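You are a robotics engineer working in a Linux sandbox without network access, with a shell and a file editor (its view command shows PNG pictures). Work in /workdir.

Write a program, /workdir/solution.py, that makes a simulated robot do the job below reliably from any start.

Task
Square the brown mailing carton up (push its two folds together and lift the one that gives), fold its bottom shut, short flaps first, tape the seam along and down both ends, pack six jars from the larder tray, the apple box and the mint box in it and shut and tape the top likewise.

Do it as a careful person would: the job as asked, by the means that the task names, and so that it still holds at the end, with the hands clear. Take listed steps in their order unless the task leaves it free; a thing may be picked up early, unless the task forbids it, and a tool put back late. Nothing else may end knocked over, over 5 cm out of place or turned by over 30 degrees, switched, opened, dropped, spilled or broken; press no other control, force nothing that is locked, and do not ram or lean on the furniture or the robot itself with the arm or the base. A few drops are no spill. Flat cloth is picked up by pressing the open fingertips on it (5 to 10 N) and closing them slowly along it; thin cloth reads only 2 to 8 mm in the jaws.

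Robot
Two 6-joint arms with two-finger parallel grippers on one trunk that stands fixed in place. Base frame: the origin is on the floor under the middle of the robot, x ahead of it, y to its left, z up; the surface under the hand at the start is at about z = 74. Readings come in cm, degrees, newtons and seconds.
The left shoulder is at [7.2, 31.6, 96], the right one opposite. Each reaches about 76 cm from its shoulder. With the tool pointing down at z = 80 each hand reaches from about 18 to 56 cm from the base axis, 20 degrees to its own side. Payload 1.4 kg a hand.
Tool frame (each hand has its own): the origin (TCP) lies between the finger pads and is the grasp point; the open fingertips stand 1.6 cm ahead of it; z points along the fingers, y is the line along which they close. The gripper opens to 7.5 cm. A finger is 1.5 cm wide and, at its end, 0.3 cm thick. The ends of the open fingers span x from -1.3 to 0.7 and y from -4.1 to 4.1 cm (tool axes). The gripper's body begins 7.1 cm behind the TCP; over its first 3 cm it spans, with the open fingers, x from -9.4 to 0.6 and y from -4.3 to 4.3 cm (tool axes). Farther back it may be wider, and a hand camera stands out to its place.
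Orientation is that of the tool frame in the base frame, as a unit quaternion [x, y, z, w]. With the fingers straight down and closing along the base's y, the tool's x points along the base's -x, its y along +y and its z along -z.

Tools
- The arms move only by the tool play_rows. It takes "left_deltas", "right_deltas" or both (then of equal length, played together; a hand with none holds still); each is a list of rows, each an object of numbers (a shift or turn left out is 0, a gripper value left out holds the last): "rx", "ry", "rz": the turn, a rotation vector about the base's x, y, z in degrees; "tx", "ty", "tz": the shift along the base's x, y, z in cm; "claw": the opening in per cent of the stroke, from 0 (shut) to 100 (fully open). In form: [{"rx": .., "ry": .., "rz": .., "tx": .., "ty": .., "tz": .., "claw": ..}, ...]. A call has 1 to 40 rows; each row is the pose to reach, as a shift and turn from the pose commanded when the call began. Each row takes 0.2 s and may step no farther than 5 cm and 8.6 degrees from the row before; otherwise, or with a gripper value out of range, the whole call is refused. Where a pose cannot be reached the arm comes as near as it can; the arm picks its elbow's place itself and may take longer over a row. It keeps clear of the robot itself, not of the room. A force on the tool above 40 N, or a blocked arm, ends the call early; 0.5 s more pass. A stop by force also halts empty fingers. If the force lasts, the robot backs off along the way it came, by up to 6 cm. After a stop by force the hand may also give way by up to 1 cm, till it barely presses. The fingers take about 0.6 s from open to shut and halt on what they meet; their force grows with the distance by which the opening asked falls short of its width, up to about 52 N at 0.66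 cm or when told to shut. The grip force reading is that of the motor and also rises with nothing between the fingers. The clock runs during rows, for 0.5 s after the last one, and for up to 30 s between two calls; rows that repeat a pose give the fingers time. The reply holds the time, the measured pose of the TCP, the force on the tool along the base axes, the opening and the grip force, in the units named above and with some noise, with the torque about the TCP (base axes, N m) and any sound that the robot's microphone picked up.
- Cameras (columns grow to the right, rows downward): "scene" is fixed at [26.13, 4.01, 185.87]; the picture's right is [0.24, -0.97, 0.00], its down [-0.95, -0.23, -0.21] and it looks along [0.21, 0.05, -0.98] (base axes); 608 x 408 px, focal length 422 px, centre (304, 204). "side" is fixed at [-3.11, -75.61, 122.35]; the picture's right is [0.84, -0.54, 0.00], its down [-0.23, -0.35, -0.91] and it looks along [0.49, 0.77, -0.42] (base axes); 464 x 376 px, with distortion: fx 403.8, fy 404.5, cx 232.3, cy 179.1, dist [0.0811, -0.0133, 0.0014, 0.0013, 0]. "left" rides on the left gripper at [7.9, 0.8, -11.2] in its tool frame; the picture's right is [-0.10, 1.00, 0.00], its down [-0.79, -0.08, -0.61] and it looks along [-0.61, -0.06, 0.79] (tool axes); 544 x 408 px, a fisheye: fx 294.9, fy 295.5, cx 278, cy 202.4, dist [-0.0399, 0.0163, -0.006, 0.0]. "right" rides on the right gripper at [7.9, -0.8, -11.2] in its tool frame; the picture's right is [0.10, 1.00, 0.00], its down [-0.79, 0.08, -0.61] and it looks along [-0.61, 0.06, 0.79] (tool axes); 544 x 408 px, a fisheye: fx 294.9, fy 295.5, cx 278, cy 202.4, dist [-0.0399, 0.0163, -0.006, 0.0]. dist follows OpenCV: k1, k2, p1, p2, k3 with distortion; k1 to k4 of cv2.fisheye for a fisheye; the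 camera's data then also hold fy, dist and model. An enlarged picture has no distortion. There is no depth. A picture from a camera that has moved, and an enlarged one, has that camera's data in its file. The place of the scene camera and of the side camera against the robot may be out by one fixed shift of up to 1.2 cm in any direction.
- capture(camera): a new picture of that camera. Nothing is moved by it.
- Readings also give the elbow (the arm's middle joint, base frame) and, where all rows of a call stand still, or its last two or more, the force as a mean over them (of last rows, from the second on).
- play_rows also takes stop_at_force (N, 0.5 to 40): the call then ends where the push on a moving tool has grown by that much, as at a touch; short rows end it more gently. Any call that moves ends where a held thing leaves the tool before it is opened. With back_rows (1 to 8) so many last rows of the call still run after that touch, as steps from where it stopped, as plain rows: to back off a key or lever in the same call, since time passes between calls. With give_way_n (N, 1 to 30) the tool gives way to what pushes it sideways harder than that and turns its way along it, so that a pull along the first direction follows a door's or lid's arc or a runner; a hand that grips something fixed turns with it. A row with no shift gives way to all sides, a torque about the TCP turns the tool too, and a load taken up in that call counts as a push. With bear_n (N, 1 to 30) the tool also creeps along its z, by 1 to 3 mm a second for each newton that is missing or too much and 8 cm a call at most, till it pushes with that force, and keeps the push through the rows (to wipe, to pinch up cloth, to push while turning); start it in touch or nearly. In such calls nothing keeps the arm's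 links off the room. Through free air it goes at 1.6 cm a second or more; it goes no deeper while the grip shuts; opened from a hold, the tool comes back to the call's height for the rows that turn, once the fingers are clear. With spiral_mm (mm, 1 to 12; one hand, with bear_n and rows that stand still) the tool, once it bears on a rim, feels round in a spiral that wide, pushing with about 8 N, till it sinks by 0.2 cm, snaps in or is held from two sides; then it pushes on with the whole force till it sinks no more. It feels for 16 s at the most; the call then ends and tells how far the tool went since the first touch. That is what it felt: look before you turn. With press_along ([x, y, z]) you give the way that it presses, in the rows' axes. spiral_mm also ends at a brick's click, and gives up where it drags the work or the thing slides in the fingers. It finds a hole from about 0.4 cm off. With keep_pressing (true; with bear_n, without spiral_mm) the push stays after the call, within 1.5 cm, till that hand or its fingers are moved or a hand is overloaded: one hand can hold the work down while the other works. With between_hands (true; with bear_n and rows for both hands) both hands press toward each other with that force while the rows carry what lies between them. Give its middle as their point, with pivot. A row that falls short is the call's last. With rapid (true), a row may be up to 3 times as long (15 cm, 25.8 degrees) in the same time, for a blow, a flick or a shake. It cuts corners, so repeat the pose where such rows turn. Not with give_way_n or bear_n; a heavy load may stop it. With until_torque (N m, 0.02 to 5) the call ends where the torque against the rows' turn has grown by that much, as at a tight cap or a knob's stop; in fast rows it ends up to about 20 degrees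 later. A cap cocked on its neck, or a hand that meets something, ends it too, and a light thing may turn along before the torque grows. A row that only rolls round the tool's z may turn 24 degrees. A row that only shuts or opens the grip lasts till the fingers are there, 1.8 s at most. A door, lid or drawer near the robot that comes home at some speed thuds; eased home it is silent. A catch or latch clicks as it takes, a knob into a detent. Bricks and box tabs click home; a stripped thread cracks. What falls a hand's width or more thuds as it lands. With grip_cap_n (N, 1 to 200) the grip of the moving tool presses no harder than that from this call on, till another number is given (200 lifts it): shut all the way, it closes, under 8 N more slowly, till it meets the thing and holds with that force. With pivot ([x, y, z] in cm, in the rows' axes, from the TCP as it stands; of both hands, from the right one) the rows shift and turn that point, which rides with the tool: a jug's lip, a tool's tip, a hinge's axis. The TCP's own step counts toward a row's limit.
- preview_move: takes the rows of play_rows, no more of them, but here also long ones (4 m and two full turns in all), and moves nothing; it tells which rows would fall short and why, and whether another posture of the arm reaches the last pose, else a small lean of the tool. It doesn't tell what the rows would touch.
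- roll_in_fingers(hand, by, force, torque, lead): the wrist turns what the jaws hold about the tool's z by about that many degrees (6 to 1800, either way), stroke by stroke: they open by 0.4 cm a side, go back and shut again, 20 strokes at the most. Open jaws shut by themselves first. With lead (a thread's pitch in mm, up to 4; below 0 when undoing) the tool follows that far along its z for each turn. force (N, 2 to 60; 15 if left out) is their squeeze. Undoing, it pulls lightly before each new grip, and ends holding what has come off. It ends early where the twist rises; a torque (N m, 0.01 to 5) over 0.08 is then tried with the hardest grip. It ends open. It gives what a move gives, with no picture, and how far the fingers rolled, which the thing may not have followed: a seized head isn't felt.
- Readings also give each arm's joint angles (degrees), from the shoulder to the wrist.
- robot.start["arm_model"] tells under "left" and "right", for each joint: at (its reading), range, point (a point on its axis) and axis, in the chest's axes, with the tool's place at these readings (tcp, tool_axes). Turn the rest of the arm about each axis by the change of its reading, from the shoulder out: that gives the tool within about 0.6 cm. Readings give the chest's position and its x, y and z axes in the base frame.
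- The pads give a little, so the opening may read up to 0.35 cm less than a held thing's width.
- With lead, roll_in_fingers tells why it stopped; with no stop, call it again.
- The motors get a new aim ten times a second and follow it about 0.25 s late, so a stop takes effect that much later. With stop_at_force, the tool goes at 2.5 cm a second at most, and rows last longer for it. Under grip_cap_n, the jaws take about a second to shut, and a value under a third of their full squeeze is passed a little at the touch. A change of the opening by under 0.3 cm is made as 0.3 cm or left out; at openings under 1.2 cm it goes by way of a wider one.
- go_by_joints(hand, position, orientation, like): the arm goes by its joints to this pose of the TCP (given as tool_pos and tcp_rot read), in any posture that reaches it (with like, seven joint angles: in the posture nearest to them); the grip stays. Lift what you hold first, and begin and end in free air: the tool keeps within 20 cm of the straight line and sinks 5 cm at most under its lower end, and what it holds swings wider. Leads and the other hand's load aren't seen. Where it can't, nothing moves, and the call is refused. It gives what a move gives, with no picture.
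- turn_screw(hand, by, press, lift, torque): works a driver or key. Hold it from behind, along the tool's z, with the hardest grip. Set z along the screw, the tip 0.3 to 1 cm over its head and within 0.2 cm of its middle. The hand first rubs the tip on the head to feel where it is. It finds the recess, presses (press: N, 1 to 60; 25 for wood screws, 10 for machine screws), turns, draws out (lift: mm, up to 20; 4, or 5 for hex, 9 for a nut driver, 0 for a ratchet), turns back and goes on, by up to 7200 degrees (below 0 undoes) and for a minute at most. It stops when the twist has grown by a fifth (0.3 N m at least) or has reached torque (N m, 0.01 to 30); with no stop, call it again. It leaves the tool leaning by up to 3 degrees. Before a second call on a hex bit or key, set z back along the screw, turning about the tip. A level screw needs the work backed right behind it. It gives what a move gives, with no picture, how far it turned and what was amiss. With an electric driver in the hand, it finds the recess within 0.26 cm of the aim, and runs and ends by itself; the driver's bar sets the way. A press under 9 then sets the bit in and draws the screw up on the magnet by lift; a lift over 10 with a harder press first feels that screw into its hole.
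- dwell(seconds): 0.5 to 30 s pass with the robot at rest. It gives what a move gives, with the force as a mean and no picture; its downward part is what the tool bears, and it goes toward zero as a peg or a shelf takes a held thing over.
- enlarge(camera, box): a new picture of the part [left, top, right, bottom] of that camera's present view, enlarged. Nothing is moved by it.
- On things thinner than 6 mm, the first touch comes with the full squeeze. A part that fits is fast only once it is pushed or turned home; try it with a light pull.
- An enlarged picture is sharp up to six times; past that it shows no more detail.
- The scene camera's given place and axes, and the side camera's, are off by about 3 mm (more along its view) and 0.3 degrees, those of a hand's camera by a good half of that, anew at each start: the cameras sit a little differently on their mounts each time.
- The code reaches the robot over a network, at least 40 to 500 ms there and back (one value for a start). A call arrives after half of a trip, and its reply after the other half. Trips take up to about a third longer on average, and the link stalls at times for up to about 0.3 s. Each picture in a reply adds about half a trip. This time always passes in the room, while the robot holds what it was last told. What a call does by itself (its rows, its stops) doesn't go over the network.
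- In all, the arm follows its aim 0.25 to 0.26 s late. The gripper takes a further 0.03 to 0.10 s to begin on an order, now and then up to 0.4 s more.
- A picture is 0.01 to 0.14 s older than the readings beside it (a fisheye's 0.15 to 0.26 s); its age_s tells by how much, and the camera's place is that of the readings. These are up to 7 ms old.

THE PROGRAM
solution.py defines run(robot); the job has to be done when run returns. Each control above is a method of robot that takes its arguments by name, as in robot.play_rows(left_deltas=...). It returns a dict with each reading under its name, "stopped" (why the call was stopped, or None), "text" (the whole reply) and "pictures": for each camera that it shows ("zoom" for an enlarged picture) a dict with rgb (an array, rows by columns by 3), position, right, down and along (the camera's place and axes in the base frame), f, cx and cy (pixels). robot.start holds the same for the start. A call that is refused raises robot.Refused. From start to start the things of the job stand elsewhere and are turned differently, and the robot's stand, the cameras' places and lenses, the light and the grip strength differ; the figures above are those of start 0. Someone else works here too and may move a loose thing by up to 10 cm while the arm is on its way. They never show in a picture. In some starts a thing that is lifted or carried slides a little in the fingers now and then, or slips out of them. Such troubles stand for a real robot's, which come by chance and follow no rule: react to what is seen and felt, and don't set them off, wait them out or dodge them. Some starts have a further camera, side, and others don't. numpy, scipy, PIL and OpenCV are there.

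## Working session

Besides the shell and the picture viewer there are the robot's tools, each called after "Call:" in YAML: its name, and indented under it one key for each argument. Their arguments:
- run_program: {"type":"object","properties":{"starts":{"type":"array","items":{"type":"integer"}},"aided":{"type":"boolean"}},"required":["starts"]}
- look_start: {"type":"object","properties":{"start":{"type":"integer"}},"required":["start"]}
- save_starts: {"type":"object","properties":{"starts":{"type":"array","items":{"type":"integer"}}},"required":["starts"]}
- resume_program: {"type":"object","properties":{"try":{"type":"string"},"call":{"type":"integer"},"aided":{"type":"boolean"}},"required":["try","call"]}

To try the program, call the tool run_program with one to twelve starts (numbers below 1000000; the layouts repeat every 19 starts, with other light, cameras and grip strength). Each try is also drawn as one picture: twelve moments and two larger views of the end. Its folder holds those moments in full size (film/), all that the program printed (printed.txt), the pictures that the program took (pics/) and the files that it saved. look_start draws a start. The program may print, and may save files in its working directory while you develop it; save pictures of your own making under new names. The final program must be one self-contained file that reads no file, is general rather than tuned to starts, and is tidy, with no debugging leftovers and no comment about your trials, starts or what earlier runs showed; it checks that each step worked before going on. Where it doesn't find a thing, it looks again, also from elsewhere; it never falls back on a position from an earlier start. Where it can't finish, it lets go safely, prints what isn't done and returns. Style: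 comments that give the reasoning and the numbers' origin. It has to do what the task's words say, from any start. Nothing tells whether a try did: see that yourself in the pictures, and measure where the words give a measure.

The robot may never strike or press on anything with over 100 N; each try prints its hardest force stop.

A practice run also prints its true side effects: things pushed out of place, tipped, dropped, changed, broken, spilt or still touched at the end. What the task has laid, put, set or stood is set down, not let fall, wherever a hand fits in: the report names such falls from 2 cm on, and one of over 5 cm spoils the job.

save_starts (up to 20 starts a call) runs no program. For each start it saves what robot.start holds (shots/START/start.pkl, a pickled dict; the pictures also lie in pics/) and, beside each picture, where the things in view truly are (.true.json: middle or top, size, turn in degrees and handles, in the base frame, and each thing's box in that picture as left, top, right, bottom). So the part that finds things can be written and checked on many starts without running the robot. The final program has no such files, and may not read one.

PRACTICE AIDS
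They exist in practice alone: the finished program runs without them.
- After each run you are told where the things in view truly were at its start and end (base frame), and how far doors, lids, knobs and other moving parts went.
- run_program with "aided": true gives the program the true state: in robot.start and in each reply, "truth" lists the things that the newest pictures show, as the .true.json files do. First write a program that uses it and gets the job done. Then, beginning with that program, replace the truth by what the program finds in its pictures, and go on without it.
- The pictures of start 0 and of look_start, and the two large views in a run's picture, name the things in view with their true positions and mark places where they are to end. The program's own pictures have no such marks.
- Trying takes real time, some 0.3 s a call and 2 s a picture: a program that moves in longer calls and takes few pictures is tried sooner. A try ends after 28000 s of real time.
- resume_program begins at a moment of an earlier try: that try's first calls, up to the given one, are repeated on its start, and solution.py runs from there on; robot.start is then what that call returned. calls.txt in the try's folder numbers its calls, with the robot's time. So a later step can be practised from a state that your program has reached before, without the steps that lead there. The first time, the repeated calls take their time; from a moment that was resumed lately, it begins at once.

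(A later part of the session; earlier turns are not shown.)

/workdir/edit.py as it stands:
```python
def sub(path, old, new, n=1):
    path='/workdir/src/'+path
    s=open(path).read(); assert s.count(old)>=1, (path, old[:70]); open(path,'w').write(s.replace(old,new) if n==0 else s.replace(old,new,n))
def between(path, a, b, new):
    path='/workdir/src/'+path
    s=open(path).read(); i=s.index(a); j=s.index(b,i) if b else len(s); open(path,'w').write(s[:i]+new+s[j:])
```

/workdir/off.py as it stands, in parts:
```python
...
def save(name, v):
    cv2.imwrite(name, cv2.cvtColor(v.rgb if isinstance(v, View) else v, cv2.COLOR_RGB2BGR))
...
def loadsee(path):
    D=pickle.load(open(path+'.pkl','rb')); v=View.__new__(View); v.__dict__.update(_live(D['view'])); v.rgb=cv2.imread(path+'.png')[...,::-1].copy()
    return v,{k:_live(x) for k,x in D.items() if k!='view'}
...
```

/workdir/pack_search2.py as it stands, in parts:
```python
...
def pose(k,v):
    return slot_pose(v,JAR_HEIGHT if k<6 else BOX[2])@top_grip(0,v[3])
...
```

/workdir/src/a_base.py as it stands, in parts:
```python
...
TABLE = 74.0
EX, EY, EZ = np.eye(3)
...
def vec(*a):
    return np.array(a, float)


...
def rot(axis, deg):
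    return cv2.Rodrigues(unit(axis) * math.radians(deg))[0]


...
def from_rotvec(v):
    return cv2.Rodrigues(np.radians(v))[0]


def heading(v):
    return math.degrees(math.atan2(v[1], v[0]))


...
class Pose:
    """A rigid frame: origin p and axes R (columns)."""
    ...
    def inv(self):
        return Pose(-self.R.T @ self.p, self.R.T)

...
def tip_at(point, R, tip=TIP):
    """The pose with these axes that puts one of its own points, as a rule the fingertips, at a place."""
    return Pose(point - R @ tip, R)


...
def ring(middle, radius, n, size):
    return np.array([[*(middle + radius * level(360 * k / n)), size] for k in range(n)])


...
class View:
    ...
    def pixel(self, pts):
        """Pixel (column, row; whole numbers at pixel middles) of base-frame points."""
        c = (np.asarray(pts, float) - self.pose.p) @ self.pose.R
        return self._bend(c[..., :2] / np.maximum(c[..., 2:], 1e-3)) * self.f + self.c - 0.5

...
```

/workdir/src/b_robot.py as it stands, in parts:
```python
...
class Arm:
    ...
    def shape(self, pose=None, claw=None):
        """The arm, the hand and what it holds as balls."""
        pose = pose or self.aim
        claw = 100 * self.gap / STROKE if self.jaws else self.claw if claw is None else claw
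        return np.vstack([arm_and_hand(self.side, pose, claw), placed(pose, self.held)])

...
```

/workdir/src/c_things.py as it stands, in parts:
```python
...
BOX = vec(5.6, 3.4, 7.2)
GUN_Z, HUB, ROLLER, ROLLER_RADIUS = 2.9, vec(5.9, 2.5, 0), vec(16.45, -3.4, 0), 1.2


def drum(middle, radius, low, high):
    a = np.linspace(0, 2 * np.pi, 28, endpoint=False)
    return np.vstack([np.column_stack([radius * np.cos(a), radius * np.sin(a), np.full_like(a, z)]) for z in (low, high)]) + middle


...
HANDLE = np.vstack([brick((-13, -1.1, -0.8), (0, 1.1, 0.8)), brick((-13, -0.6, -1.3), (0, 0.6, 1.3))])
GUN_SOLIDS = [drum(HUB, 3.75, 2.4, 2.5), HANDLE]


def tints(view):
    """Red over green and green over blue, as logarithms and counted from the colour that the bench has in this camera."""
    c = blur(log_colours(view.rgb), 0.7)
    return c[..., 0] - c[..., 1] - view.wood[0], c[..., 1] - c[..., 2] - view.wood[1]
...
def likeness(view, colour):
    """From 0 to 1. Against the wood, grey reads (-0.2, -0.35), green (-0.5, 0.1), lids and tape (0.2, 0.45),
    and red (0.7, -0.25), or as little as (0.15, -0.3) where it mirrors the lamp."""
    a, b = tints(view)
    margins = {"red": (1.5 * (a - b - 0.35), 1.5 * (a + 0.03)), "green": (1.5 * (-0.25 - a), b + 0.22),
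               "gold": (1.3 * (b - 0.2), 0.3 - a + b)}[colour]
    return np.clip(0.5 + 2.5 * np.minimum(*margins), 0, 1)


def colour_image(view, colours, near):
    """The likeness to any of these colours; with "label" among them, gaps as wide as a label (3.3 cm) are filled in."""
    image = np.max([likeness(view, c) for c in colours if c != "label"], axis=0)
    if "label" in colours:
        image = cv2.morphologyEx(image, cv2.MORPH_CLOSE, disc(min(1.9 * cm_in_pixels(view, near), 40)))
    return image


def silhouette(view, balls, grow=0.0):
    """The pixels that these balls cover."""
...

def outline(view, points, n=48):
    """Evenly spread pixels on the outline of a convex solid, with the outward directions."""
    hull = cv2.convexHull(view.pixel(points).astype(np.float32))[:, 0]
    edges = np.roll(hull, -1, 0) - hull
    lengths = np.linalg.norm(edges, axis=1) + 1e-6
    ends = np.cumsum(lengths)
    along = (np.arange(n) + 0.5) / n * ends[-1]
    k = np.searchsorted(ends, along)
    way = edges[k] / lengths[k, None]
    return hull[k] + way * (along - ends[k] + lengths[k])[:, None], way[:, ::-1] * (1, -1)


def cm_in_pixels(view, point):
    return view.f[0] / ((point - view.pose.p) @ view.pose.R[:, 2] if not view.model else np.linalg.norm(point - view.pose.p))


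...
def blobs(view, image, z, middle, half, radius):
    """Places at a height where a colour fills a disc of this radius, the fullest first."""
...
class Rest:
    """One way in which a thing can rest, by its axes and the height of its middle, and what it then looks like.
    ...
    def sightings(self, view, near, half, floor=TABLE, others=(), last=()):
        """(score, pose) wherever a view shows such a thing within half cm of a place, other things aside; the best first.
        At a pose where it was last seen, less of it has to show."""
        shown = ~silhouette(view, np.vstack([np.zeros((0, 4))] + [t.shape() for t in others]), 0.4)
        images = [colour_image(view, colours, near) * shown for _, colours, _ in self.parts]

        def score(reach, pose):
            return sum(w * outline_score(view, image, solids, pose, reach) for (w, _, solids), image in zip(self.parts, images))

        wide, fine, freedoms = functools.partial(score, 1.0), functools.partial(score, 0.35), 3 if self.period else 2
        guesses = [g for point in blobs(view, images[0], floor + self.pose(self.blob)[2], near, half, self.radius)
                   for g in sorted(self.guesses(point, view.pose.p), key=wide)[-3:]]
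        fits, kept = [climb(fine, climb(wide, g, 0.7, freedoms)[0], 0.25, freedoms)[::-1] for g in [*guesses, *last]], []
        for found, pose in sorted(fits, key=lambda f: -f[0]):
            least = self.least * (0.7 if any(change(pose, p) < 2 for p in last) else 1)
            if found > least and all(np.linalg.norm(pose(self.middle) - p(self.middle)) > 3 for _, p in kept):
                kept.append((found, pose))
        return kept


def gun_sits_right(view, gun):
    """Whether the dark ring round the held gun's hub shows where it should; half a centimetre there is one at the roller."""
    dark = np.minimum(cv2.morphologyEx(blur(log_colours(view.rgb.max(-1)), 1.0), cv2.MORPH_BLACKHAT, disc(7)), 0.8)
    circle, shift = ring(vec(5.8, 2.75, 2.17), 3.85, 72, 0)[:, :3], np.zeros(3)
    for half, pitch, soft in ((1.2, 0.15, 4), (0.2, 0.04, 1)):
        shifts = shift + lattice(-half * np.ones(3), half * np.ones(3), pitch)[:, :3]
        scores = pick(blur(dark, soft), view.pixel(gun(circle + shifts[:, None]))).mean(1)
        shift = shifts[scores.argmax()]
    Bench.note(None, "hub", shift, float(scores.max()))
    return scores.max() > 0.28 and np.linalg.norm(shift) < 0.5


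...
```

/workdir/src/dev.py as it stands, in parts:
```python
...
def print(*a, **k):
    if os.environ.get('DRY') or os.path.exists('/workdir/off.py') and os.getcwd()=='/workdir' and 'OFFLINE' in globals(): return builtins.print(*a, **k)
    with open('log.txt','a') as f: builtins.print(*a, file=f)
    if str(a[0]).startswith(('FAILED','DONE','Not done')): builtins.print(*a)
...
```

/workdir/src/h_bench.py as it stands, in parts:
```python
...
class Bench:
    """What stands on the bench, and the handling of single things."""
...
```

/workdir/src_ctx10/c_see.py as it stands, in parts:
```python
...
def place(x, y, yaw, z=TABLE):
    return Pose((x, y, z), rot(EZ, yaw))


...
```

View /tmp/m.png

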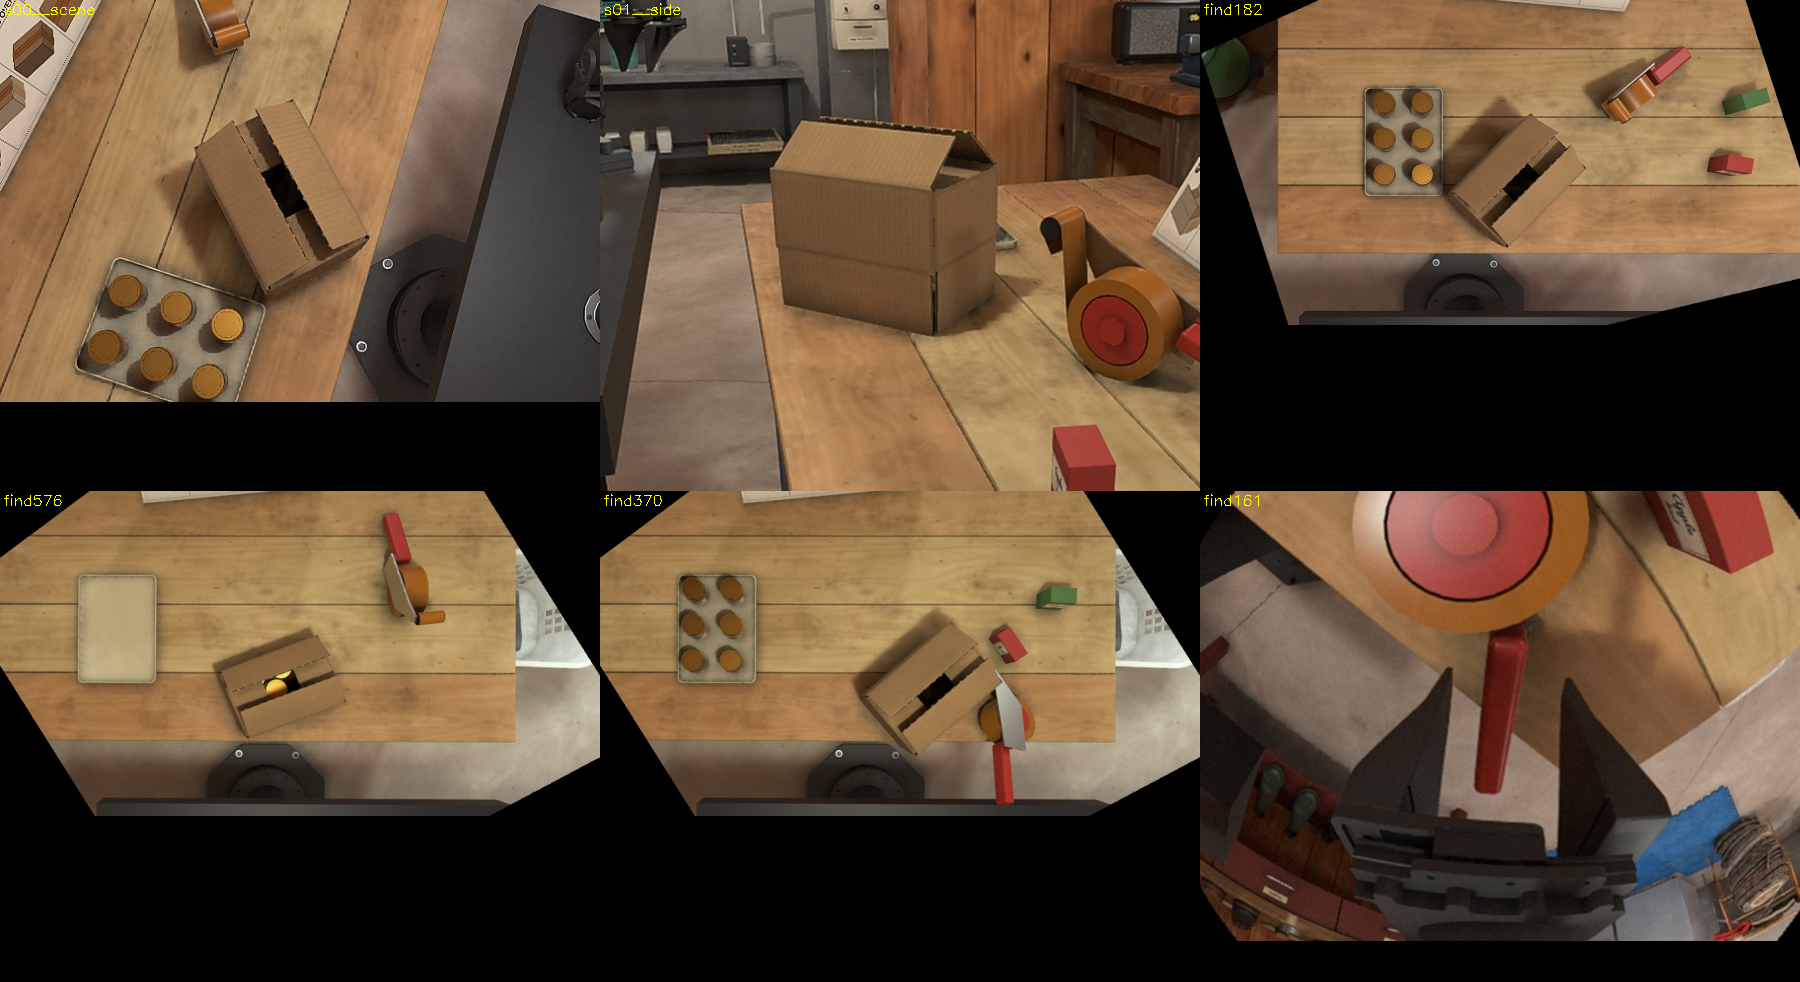

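```bash
cd /workdir; sed -n 108,320p src/a_base.py
```

```text
def place(x, y, yaw, z=TABLE):
    return Pose((x, y, z), rot(EZ, yaw))


def tool_axes(z, x):
    """Tool axes with the fingers along z and the camera side as near to x as can be."""
    z = unit(z)
    x = unit(np.asarray(x, float) - z * np.dot(x, z))
    return np.column_stack([x, np.cross(z, x), z])


def down(yaw=0.0, lean=0.0, toward=None):
    """Fingers down, the camera behind them as seen along the heading yaw; lean tips them toward that or another heading."""
    return rot(level(90 + (yaw if toward is None else toward)), -lean) @ rot(EZ, yaw) @ np.diag([-1.0, 1.0, -1.0])


# ---------------------------------------------------------------- kinematics
# Link lengths as robot.start["arm_model"] gives them with the arm turned to its zero posture.
SHOULDER_Z, SHOULDER_OUT, UPPER = 96.0, 2.0, 26.4
FORE, FORE_BEND = math.hypot(24.5, 6.0), math.degrees(math.atan2(6.0, 24.5))
WRIST, WRIST_TO_TCP = 7.4, vec(4.4, 0, 16.63)
# A straight elbow may snap over to its other side and stay there, so it is always kept bent by 8 degrees.
REACH = math.sqrt(UPPER ** 2 + FORE ** 2 + 2 * UPPER * FORE * math.cos(math.radians(8)))
LIMITS = np.array([[-148, 173], [-88, 118], [FORE_BEND + 6, 175], [-88, 88], [2, 178], [-118, 118]], float)


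def hand_sign(side):
    return 1.0 if side == "left" else -1.0


def arm_frames(side, q):
    """Shoulder, elbow, wrist-pitch and wrist-centre points and the tool's pose at the joint angles q."""
    s = hand_sign(side)
    R = rot(EZ, -s * q[0])
    shoulder = vec(6, 30 * s, SHOULDER_Z) + R @ vec(SHOULDER_OUT, 0, 0)
    R = R @ rot(EY, q[1])
    elbow = shoulder + R @ vec(0, 0, UPPER)
    R = R @ rot(EY, q[2] - 90)
    pitch = elbow + R @ vec(24.5, 0, 6.0)
    R = R @ rot(EY, q[3])
    centre = pitch + R @ vec(WRIST, 0, 0)
    R = R @ rot(EZ, s * (q[4] - 90)) @ rot(EX, -s * q[5]) @ rot(EY, 90)
    return shoulder, elbow, pitch, centre, Pose(centre + R @ WRIST_TO_TCP, R)


def solve_arm(side, pose):
    """Joint angles for a tool pose and their least room (degrees) to a limit; the room is negative out of reach."""
    s = hand_sign(side)
    w = pose.p - pose.R @ WRIST_TO_TCP - vec(6, 30 * s, SHOULDER_Z)
    yaw = heading(w)
    R = rot(EZ, -yaw) @ pose.R
    z = R[:, 2]
    tilt = math.degrees(math.atan2(-z[2], z[0]))
    if tilt < -120:
        tilt += 360
    swing = math.degrees(math.asin(np.clip(z[1], -1, 1)))
    x = (rot(EY, tilt) @ rot(EZ, swing)).T @ R[:, 0]
    roll = math.degrees(math.atan2(x[1], -x[2]))
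    r = math.hypot(w[0], w[1]) - SHOULDER_OUT - WRIST * math.cos(math.radians(tilt))
    h = w[2] + WRIST * math.sin(math.radians(tilt))
    d = math.hypot(r, h)
    short = max(d - REACH, 0.0)
    d = min(max(d, 2.0), REACH)
    inner = math.degrees(math.acos((UPPER ** 2 + FORE ** 2 - d * d) / (2 * UPPER * FORE)))
    lift = math.degrees(math.atan2(r, h) - math.acos((UPPER ** 2 + d * d - FORE ** 2) / (2 * UPPER * d)))
    bend = 180 - inner + FORE_BEND
    q = vec(-s * yaw, lift, bend, tilt - lift - bend + 90, 90 + s * swing, -s * roll)
    # A nearly straight elbow is a limit too: 12 degrees from straight is counted as none to spare.
    room = min(np.min(q - LIMITS[:, 0]), np.min(LIMITS[:, 1] - q), 168 - inner - 10 * short)
    return q, room


def glide(side, a, b):
    """Poses along the straight line between two postures; unlike a straight line of the tool it meets no joint limit."""
    qa, qb = solve_arm(side, a)[0], solve_arm(side, b)[0]
    distance, angle = a.gap(b)
    n = math.ceil(max(np.abs(qb - qa).max() / 7.5, distance / 3.8, angle / 7.5, 0.1))
    return [arm_frames(side, qa + k / n * (qb - qa))[-1] for k in range(1, n)] + [b]


def eased(side, pose, about=None, room=6):
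    """The pose, with the fingers tipped away from the shoulder as far as it takes to reach it."""
    across = level(90 + heading(pose.p - vec(6, 30 * hand_sign(side), 0)))
    poses = [pose.turned(across, -lean, about) for lean in range(0, 61, 4)]
    return max(poses, key=lambda p: min(solve_arm(side, p)[1], room))


# -------------------------------------------------------------------- shapes

def chain(a, b, radius):
    """Balls (rows of x, y, z, radius) along a line."""
    n = 2 + int(np.linalg.norm(np.subtract(b, a)) / max(radius, 1.0))
    return np.column_stack([np.linspace(a, b, n), np.full(n, radius)])


def ring(middle, radius, n, size):
    return np.array([[*(middle + radius * level(360 * k / n)), size] for k in range(n)])


@functools.lru_cache(64)
def hand_shape(gap):
    """The gripper as balls in the tool's frame, as measured in side views; gap is its opening."""
    parts = [chain((-4.4, 0, -10), (-4.4, 0, -15), 2.9), chain((-4.4, 0, -17), (-4.4, 0, -17), 4.2),
             chain((-1.6, 0, -13.1), (7, 0, -13.1), 0.9), chain((8.5, -1, -12.6), (8.5, 1, -12.6), 1.6)]
    for s in (-1, 1):
        for z, back, thick in ((1.5, -0.5, 0.2), (0.7, -1.3, 0.35), (-0.3, -2.2, 0.5), (-1.5, -3.4, 0.8),
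                               (-2.8, -4.9, 1.25), (-4.0, -6.4, 1.7)):
            y, r = s * (gap + thick) / 2, thick / 2
            parts.append(chain((0.6 - r, y, z), (back + r, y, z), r))
        parts.append(chain((-8.5, s * (gap / 2 + 1.15), -5.9), (-0.6, s * (gap / 2 + 1.15), -5.9), 1.15))
        parts += [chain((-8.5, s * y, -8.0), (-0.3, s * y, -8.0), 0.9) for y in (1.1, 3.4)]
    return np.vstack(parts)


def arm_shape(side, pose):
    """The links from the shoulder to the wrist as balls, as measured in pictures; the forearm is cranked at the elbow."""
    q = solve_arm(side, pose)[0]
    shoulder, elbow, pitch, centre, _ = arm_frames(side, q)
    across = level(90 - hand_sign(side) * q[0])
    crank = pitch - 19 * rot(across, FORE_BEND) @ unit(pitch - elbow)
    motor = np.cross(unit(centre - pitch), across)
    return np.vstack([chain(shoulder, elbow, 3.6), chain(crank, pitch, 3.5), chain(pitch, centre + 3 * motor, 3.4),
                      chain(centre + 3 * motor, centre + 6 * motor, 3.4)]
                     + [chain(elbow + s * across, crank + s * across, 3.2) for s in (-2, 2)])


def arm_and_hand(side, pose, claw):
    return np.vstack([placed(pose, hand_shape(round(STROKE * claw / 100, 1))), arm_shape(side, pose)])


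def lattice(low, high, pitch=2.0):
    """Points that fill a box, as balls of no size."""
    axes = [np.linspace(a, b, 1 + math.ceil((b - a) / pitch)) for a, b in zip(low, high)]
    return np.array(list(itertools.product(*axes, [0.0])))


def placed(pose, balls):
    return np.column_stack([pose(balls[:, :3]), balls[:, 3]])


class Block:
    """A box-shaped obstacle."""

    def __init__(self, pose, size):
        self.pose, self.half = pose, np.array(size, float) / 2

    def distance(self, balls):
        d = np.abs(self.pose.inv()(balls[:, :3])) - self.half
        return np.min(np.linalg.norm(np.maximum(d, 0), axis=1) + np.minimum(d.max(1), 0) - balls[:, 3])


class Balls:
    """An obstacle made of balls."""

    def __init__(self, balls):
        self.balls = balls

    def distance(self, balls):
        return np.min(spatial.distance.cdist(self.balls[:, :3], balls[:, :3]) - self.balls[:, 3:] - balls[:, 3])


# ------------------------------------------------------------------- cameras

class View:
    """One picture with the data of its camera."""

    def __init__(self, pic):
        self.rgb = np.asarray(pic["rgb"])
        self.pose = Pose(pic["position"], Rotation.from_matrix(
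            np.column_stack([pic["right"], pic["down"], pic["along"]])).as_matrix())
        self.f = vec(pic["f"], pic.get("fy", pic["f"]))
        self.c = vec(pic["cx"], pic["cy"])
        self.model = pic.get("model")
        self.dist = np.array(pic.get("dist", np.zeros(5)), float)

    def _bend(self, n):
        r2 = np.sum(n * n, -1, keepdims=True)
        k = self.dist
        if self.model == "fisheye":
            r = np.sqrt(r2) + 1e-9
            t = np.arctan(r)
            return n / r * t * (1 + t * t * (k[0] + t * t * (k[1] + t * t * (k[2] + t * t * k[3]))))
        if self.model:
            x, y = n[..., :1], n[..., 1:]
            skew = np.concatenate([2 * k[2] * x * y + k[3] * (r2 + 2 * x * x),
                                   k[2] * (r2 + 2 * y * y) + 2 * k[3] * x * y], -1)
            return n * (1 + r2 * (k[0] + r2 * (k[1] + r2 * k[4]))) + skew
        return n

    def pixel(self, pts):
        """Pixel (column, row; whole numbers at pixel middles) of base-frame points."""
        c = (np.asarray(pts, float) - self.pose.p) @ self.pose.R
        return self._bend(c[..., :2] / np.maximum(c[..., 2:], 1e-3)) * self.f + self.c - 0.5

    def ray(self, px):
        want = (np.asarray(px, float) + 0.5 - self.c) / self.f
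        n = want
        if self.model == "fisheye":
            k, d = self.dist, np.linalg.norm(want, axis=-1, keepdims=True) + 1e-9
            t = d
            for _ in range(8):
                t = d / (1 + t * t * (k[0] + t * t * (k[1] + t * t * (k[2] + t * t * k[3]))))
            n = want / d * np.tan(np.minimum(t, 1.55))
        elif self.model:
            for _ in range(8):
                n = n + want - self._bend(n)
        return np.concatenate([n, np.ones_like(n[..., :1])], -1) @ self.pose.R.T

    def at_height(self, px, z):
        d = self.ray(px)
        return self.pose.p + d * ((z - self.pose.p[2]) / d[..., 2])[..., None]
```

```bash
cd /workdir; cat src/c_see.py | sed -n 1,75p; ls runs/017_start2/*.png | head -20; cat > k.py <<'E'
exec(open('off.py').read())
ims=[]
for f in ('runs/065_start58/find547','runs/065_start60/find045'):
    v,D=loadsee(f); g=D['things']['tape gun']; print(f,v.rgb.shape,g.pose.p,D['true'])
v,D=loadsee('runs/065_start58/find547'); t=D['true']; P=place(*(t['centre']+D['off'])[:2],t['yaw'],76.9)@Pose((-2.33,-1.62,0))
for z in (2.4,-2.6):
    X,Y=np.meshgrid(np.arange(-15,20,.04),np.arange(9,-7,-.04)); px=v.pixel(P(np.stack([X,Y,X*0+z],-1))).astype(np.float32)
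    im=cv2.remap(v.rgb,px[...,0],px[...,1],cv2.INTER_CUBIC)
    for x in range(-15,20,5): im[::4,int((x+15)/.04)]=255
    for y in (-5,0,5): im[int((9-y)/.04),::4]=255
    ims.append(im)
save('/tmp/m.png',np.vstack(ims))
E
OMP_NUM_THREADS=1 python3 k.py
```

```text
# ---------------------------------------------------------------- perception

def blur(a, sigma):
    return cv2.GaussianBlur(a, (0, 0), sigma)


def disc(radius):
    n = 2 * max(1, int(round(radius))) + 1
    return cv2.getStructuringElement(cv2.MORPH_ELLIPSE, (n, n))


def pick(image, px, mode=cv2.INTER_LINEAR):
    """The image's values at an array of pixels of any shape."""
    flat = np.ascontiguousarray(px, np.float32).reshape(-1, 2)
    n = len(flat)
    flat = np.pad(flat, ((0, -n % 1024), (0, 0))).reshape(-1, 1024, 2)
    out = cv2.remap(image, flat, None, mode)
    return out.reshape((-1,) + image.shape[2:])[:n].reshape(px.shape[:-1] + image.shape[2:])


def sample(view, pts, mask=None):
    """Colours of base-frame points in a view, and which of them it shows."""
    px = view.pixel(pts)
    if mask is None:
        mask = np.pad(np.ones(np.subtract(view.rgb.shape[:2], 4), np.uint8), 2)
    seen = (pick(mask, px, cv2.INTER_NEAREST) > 0) & ((pts - view.pose.p) @ view.pose.R[:, 2] > 1)
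    return pick(view.rgb, px).astype(np.float32), seen


def grid(frame, xs, ys, res):
    """Points of a frame's x-y plane laid out as a map: x up, y to the left."""
    X, Y = np.meshgrid(np.arange(xs[1], xs[0], -res), np.arange(ys[1], ys[0], -res), indexing="ij")
    return frame(np.stack([X, Y, np.zeros_like(X)], -1))


class BenchMap(View):
    """Enlarged scene pictures joined into one that looks straight down from the scene camera's place."""
    RES = 0.15
    XS, YS = (12.0, 88.0), (-72.0, 68.0)

    def __init__(self, tiles):
        self.points = grid(Pose((0, 0, TABLE)), self.XS, self.YS, self.RES)
        total, weight = 0.0, 0.0
        for tile in tiles:
            colours, seen = sample(tile, self.points)
            w = cv2.distanceTransform(seen.astype(np.uint8), cv2.DIST_L2, 3)
            total, weight = total + colours * w[..., None], weight + w
        self.seen = weight > 0
        eye = tiles[0].pose.p
        View.__init__(self, dict(
            rgb=(total / np.maximum(weight, 1e-3)[..., None]).round().astype(np.uint8), position=eye,
            right=-EY, down=-EX, along=-EZ, f=(eye[2] - TABLE) / self.RES,
            cx=(self.YS[1] - eye[1]) / self.RES + 0.5, cy=(self.XS[1] - eye[0]) / self.RES + 0.5))


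def map_bench(rig):
    """Covers the bench with enlarged scene pictures of about 0.13 cm a pixel."""
    scene = rig.look("scene")
    height, width = scene.rgb.shape[:2]
    px = scene.pixel(grid(Pose((0, 0, TABLE)), (18, 80), (-64, 58), 3.0)).reshape(-1, 2)
    px = px[np.all((px > 0) & (px < (width, height)), axis=1)]
    size = np.minimum(1.0, 0.13 * scene.f[0] / (scene.pose.p[2] - TABLE)) * vec(width, height)
    low, high = px.min(0), px.max(0)
    steps = [np.linspace(low[k], max(low[k], high[k] - size[k]), 1 + math.ceil(max(0, high[k] - low[k] - size[k]) / (size[k] - 6)))
             for k in (0, 1)]
    tiles = []
    for u in steps[0]:
        for v in steps[1]:
            corner = np.minimum(vec(u, v), vec(width, height) - size)
            if np.all((px >= corner) & (px <= corner + size), axis=1).sum() > 3:
                tiles.append(rig.zoom("scene", [*corner, *(corner + size)]))
    return BenchMap(tiles)

runs/017_start2/film.png
runs/017_start2/s00__side.png
runs/017_start2/s01__side.png
runs/017_start2/s02__right.png
runs/017_start2/s03__side.png
runs/017_start2/s04__right.png
runs/065_start58/find547 (408, 608, 3) [ 55.96 -39.13  76.9 ] {'name': 'red tape gun', 'centre': [56.9, -37.1, 76.9], 'size': [30.7, 12.5, 5.8], 'yaw': -1.0, 'tilt': 0, 'foot_top_z': [74.0, 79.8], 'handles': [[47.5, -38.6, 76.9]]}
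runs/065_start60/find045 (408, 544, 3) [ 49.6 -33.5  76.9] {'name': 'red tape gun', 'centre': [51.5, -31.7, 76.9], 'size': [30.7, 12.5, 5.8], 'yaw': 13.0, 'tilt': 0, 'foot_top_z': [74.0, 79.8], 'handles': [[42.8, -35.5, 76.9]]}
```

View /tmp/m.png

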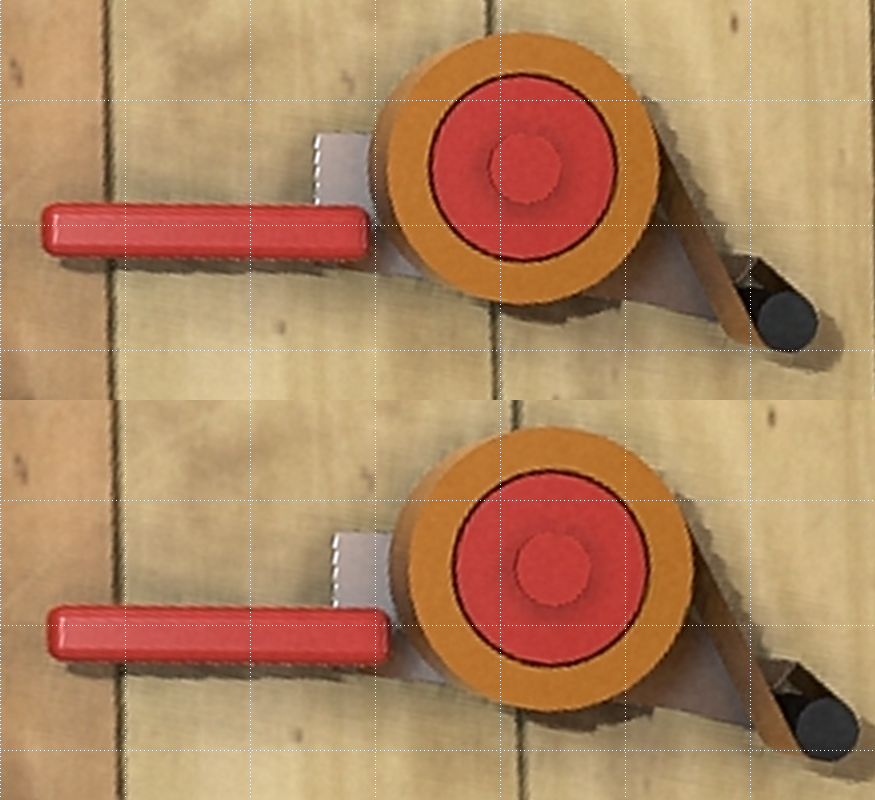

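```bash
cd /workdir; cat > k.py <<'E'
exec(open('/workdir/edit.py').read())
sub('c_things.py','''GUN_SOLIDS = [drum(HUB, 3.75, 2.4, 2.5), HANDLE]
''','''GUN_SOLIDS = [drum(HUB, 3.75, 2.4, 2.5), HANDLE]
# The gun from its side plate up: plate, hub, roll, the tape on its way to the roller, handle, and the hub's other face.
GUN_PARTS = [("grey", prism([(-1.7, 3.6), (-1.7, -1.5), (16.5, -4.3), (17.2, -3.2), (15, -1), (7.5, 3.6)], -GUN_Z, -2.6)),
             ("red", drum(HUB, 3.75, -2.5, -2.4)), ("gold", drum(HUB, ROLL_RADIUS, -2.4, 2.4)),
             ("gold", prism([(11, 4.3), (15.3, -4), (16.4, -4.6)], -2.4, 2.4)), ("red", HANDLE), ("red", GUN_SOLIDS[0])]
''')
sub('c_things.py','''GUN_Z, HUB, ROLLER, ROLLER_RADIUS = 2.9, vec(5.9, 2.5, 0), vec(16.45, -3.4, 0), 1.2


def drum(middle, radius, low, high):
    a = np.linspace(0, 2 * np.pi, 28, endpoint=False)
    return np.vstack([np.column_stack([radius * np.cos(a), radius * np.sin(a), np.full_like(a, z)]) for z in (low, high)]) + middle
''','''GUN_Z, HUB, ROLL_RADIUS, ROLLER, ROLLER_RADIUS = 2.9, vec(5.9, 2.5, 0), 5.35, vec(16.45, -3.4, 0), 1.2


def prism(corners, low, high):
    return np.array([(*corner, z) for z in (low, high) for corner in corners])


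def drum(middle, radius, low, high):
    return prism(ring(np.zeros(3), radius, 28, 0)[:, :2], low, high) + middle
''')
sub('c_things.py','''               "gold": (1.3 * (b - 0.2), 0.3 - a + b)}[colour]''','''               "gold": (1.3 * (b - 0.2), 0.3 - a + b), "grey": (-0.17 - b, 0.05 - a)}[colour]''')
sub('c_things.py','''def gun_sits_right(''','''class Askew:
    """Any way for the gun to rest other than on its plate: on its roll, on its hub, or leaning on something."""
    COLOURS = ("grey", "red", "gold")
    CORNERS = np.vstack([solid for _, solid in GUN_PARTS])
    period = 360

    def __init__(self, R):
        self.pose = Pose((0, 0, -(self.CORNERS @ R[2]).min()), R)

    def borne_out(self, view, images, pose):
        """Draws the parts over each other: the area (square cm) that has the right colour, less that which has not."""
        parts = GUN_PARTS if pose.inv()(view.pose.p)[2] > 0 else GUN_PARTS[::-1]
        hulls = [cv2.convexHull(np.clip(view.pixel(pose(solid)), 0, images.shape[1::-1]).round().astype(np.int32)) for _, solid in parts]
        left, top, width, height = cv2.boundingRect(np.vstack(hulls))
        seen = images[top:top + height, left:left + width]
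        drawn = np.zeros((height, width, 3), np.float32)
        for (colour, _), hull in zip(parts, hulls):
            cv2.fillConvexPoly(drawn, hull - (left, top), [float(c == colour) for c in self.COLOURS])
        return np.vdot(seen, drawn[:seen.shape[0], :seen.shape[1]]) / cm_in_pixels(view, pose(HUB)) ** 2

    def sightings(self, view, near, half, floor=TABLE, others=(), last=()):
        """As for a Rest. One picture tells no height, so the lowest corner is taken to touch the floor."""
        shown = uncovered(view, others)
        likes = np.dstack([likeness(view, colour) for colour in self.COLOURS]) * shown[..., None]
        images = np.float32((2 * likes - 1) * (0.5, 1, 1) * shown[..., None])

        def landed(point, R):
            """The gun with its hub seen at this point."""
            sight = point - view.pose.p
            return tip_at(point + sight / sight[2] * (floor - ((self.CORNERS - HUB) @ R[2]).min() - point[2]), R, HUB)

        def score(pose):
            return self.borne_out(view, images, pose)

        def fitted(pose):
            def moved(v):
                return landed(pose(HUB) + vec(*v[:2], 0), from_rotvec(8 * v[2:]) @ pose.R)
            found = optimize.minimize(lambda v: -score(moved(v)), np.zeros(5), method="Nelder-Mead",
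                                      options=dict(initial_simplex=np.eye(6, 5, -1), xatol=0.08, fatol=0.2))
            return moved(found.x)

        turns = [rot(EZ, yaw) @ rot(EY, pitch) @ rot(EX, roll)
                 for yaw in range(0, 360, 15) for pitch in (-25, 0, 25) for roll in range(0, 360, 30)]
        points = [] if last else blobs(view, likes[..., 1:].max(-1), floor + 5, near, half, 3)
        guesses = sorted((landed(point, R) for point in points for R in turns), key=score)[-16:]
        pose = max((fitted(fitted(guess)) for guess in [*guesses, *last]), key=score, default=None)
        Bench.note(None, "askew", pose and (round(score(pose)), pose(HUB).round(1), pose.R[2].round(2)))
        # Even seen edge on, the gun covers 90 square cm.
        return [(1 + score(pose), pose)] if pose and score(pose) > 40 and pose.R[2, 2] < LYING_FLAT else []


def gun_sits_right(''')
sub('c_things.py','''        shown = ~silhouette(view, np.vstack([np.zeros((0, 4))] + [t.shape() for t in others]), 0.4)
        images = [colour_image(view, colours, near) * shown''','''        shown = uncovered(view, others)
        images = [colour_image(view, colours, near) * shown''')
sub('c_things.py','''def outline(view''','''def uncovered(view, things):
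    return ~silhouette(view, np.vstack([np.zeros((0, 4))] + [thing.shape() for thing in things]), 0.4)


def outline(view''')
sub('c_things.py','''class Askew:''','''LYING_FLAT = math.cos(math.radians(20))


class Askew:''')
E
python3 k.py; cat > k.py <<'E'
exec(open('off.py').read())
import time
A=Askew(rot(EY,-22)@rot(EX,-90)); print(A.pose.p, A.pose(HUB), A.pose((-13,0,0)))
Bench.note=lambda s,*w: print(*w)
ims=[]
for f in ('065_start61/find182','065_start43/find576','064_start43/find370','065_start58/find532','065_start68/find483','065_start61/find235'):
    v,D=loadsee('runs/'+f); t0=time.time(); oth=[t for n,t in D['things'].items() if isinstance(t,Thing) and not isinstance(t,Gun)]
    LYING_FLAT=2
    r=A.sightings(v,D['near'],D['half'],TABLE,oth)
    print(f,v.rgb.shape,round(time.time()-t0,1),D['true'] and (D['true']['centre']+D['off'],D['true']['yaw'],D['true']['tilt']))
    if not r: continue
    P=r[0][1]; print('   centre',P(2.33,1.62,0),'yaw',heading(P.R[:,0]),'tilt',math.degrees(math.acos(P.R[2,2])))
    c=v.pixel(P(2.33,1.62,0)).astype(int); k=3; h=int(20*cm_in_pixels(v,P.p))
    im=np.pad(v.rgb,((h,h),(h,h),(0,0)))[c[1]:c[1]+2*h,c[0]:c[0]+2*h]; k=450/(2*h); im=cv2.resize(im,(450,450),interpolation=cv2.INTER_CUBIC)
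    for col,s in GUN_PARTS: cv2.polylines(im,[cv2.convexHull(((v.pixel(P(s))-c+h+.5)*k).astype(np.int32))],True,(0,255,255),1)
    ims.append(im)
while len(ims)%3: ims.append(ims[0]*0)
save('/tmp/m.png',np.vstack([np.hstack(ims[i:i+3]) for i in range(0,len(ims),3)]))
E
OMP_NUM_THREADS=1 python3 k.py; grep -h "tape gun" runs/065_start61/printed.txt | head -3
```

```text
[0.   0.   5.89] [6.41 0.   5.78] [-12.05   0.     1.02]
askew (36, array([ 63.8, -29.8,  79.4]), array([ 0.35, -0.94,  0.04]))
065_start61/find182 (507, 934, 3) 2.0 None
askew (71, array([ 63.2, -24.8,  79.4]), array([ 0.31, -0.95,  0.02]))
065_start43/find576 (507, 934, 3) 2.0 None
   centre [ 66.86 -24.26  79.1 ] yaw -171.96532600323087 tilt 89.05866932084045
askew (82, array([ 34.3, -25.3,  78.8]), array([-0.36, -0.37, -0.86]))
064_start43/find370 (507, 934, 3) 2.0 (array([ 31.4 , -23.65,  80.7 ]), -5.0, 149)
   centre [ 31.17 -24.16  80.42] yaw -5.0507431050134555 tilt 148.9000812520136
askew (93, array([ 37.7, -48.5,  77. ]), array([-0.02, -0.05,  1.  ]))
065_start58/find532 (507, 934, 3) 2.5 (array([ 35.22, -50.85,  76.9 ]), 30.0, 0)
   centre [ 35.03 -51.08  77.1 ] yaw 30.36318601024179 tilt 3.0849664309843807
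askew (129, array([ 51.3, -35.3,  76.9]), array([-0., -0.,  1.]))
065_start68/find483 (507, 934, 3) 3.2 None
   centre [ 47.63 -35.3   76.91] yaw -14.249578337266698 tilt 0.22577727513634493
askew (-2, array([ 78.8, -25.6,  78.1]), array([ 0.16, -0.09, -0.98]))
065_start61/find235 (408, 544, 3) 2.5 (array([ 66.5 , -32.38,  78.9 ]), 126.0, 90)
FAILED 6 tape the bottom cannot find the tape gun
```

View /tmp/m.png

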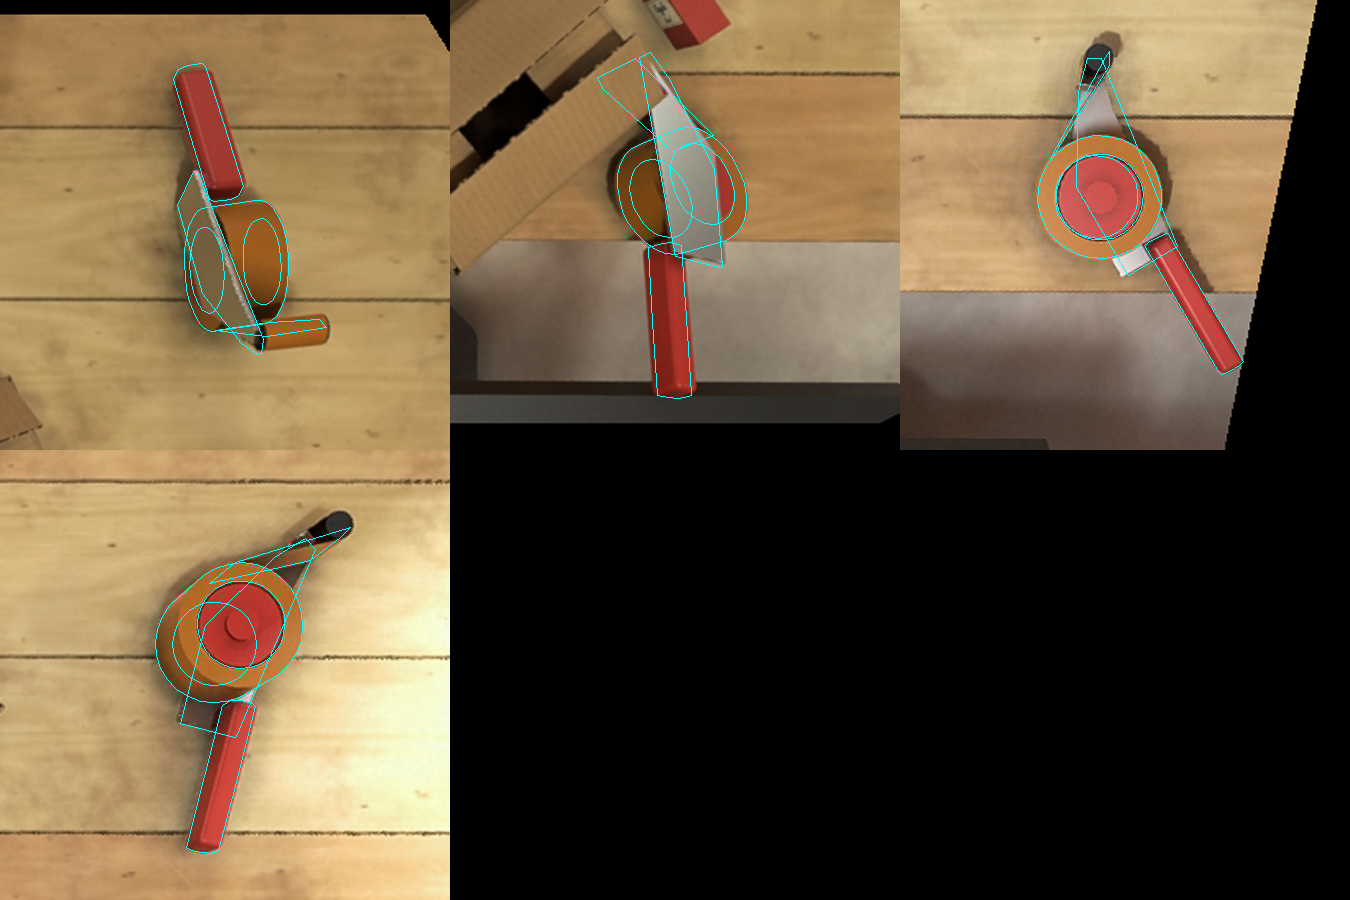

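```bash
cd /workdir; sed -n 1,45p src/f_plan.py; sed -n 52,97p src/a_base.py
```

```text
# ------------------------------------------------------------------ planning

def best(candidates, margins, enough=2.0):
    """The first candidate with enough margin everywhere, or else the one whose least margin is greatest; and that margin."""
    found, most = None, -np.inf
    for candidate in candidates:
        least = np.inf
        for margin in margins(candidate):
            least = min(least, margin)
            if least <= most:
                break
        else:
            found, most = candidate, least
            if most >= enough:
                break
    return found, most


def places(xs, ys, yaws, near):
    """Poses on a grid at the height of a given one, the nearest to it first."""
    poses = [(x, y, yaw) for x in xs for y in ys for yaw in yaws]
    poses.sort(key=lambda p: math.hypot(p[0] - near.p[0], p[1] - near.p[1], wrap(p[2] - heading(near.R[:, 0])) / 4))
    return (place(*p, near.p[2]) for p in poses)


class Work:
    """The room that a stage of the job takes, in the carton's frame: holds (side, pose, claw), loose shapes, and the
    points that need the bench under them."""

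    def __init__(self, holds, shapes, feet):
        self.holds, self.shapes, self.feet = holds, shapes, feet

    def at(self, frame):
        return Work([(s, frame @ p, c) for s, p, c in self.holds], [placed(frame, b) for b in self.shapes], frame(self.feet))


def squaring_work():
    holds = [("left", left_stop(1.2), 0), ("right", right_lift(2, 1.2), 100)] + [("right", right_lift(a), 100) for a in (50, 90)]
    holds += [("right", right_straddle(a), 100) for a in (92, 132)] + [(s, drag(s), 0) for s in SIDES]
    wall = lattice((-FLAT_WIDE / 2, -WIDE, 0), (FLAT_WIDE / 2, 0, 0))
    shapes = [lattice((-FLAT_WIDE / 2, -FLAT_LONG / 2, 0.5), (FLAT_WIDE / 2, FLAT_LONG / 2, 0.5)),
              placed(Pose((0, FLAT_LONG / 2, 0), rot(EX, -135)), wall)]
    return Work(holds, shapes, brick((-6, -FLAT_LONG / 2, 0), (6, FLAT_LONG / 2, 0)))


def heading(v):
    return math.degrees(math.atan2(v[1], v[0]))


def level(deg):
    return vec(math.cos(math.radians(deg)), math.sin(math.radians(deg)), 0)


def wrap(a, period=360.0):
    return (a + period / 2) % period - period / 2


class Pose:
    """A rigid frame: origin p and axes R (columns)."""

    def __init__(self, p=(0, 0, 0), R=None):
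        self.p = np.array(p, float)
        self.R = np.eye(3) if R is None else np.array(R, float)

    def __matmul__(self, other):
        return Pose(self.p + self.R @ other.p, self.R @ other.R)

    def __call__(self, *pts):
        pts = np.array(pts[0] if len(pts) == 1 else pts, float)
        return pts @ self.R.T + self.p

    def inv(self):
        return Pose(-self.R.T @ self.p, self.R.T)

    def shifted(self, v):
        return Pose(self.p + v, self.R)

    def turned(self, axis, deg, about=None):
        about = self.p if about is None else about
        Q = rot(axis, deg)
        return Pose(about + Q @ (self.p - about), Q @ self.R)

    def toward(self, other, t):
        return Pose(self.p + t * (other.p - self.p), from_rotvec(t * rotvec(other.R @ self.R.T)) @ self.R)

    def gap(self, other):
        """Distance (cm) and angle (degrees) to another pose."""
        return np.linalg.norm(other.p - self.p), np.linalg.norm(rotvec(other.R @ self.R.T))
```

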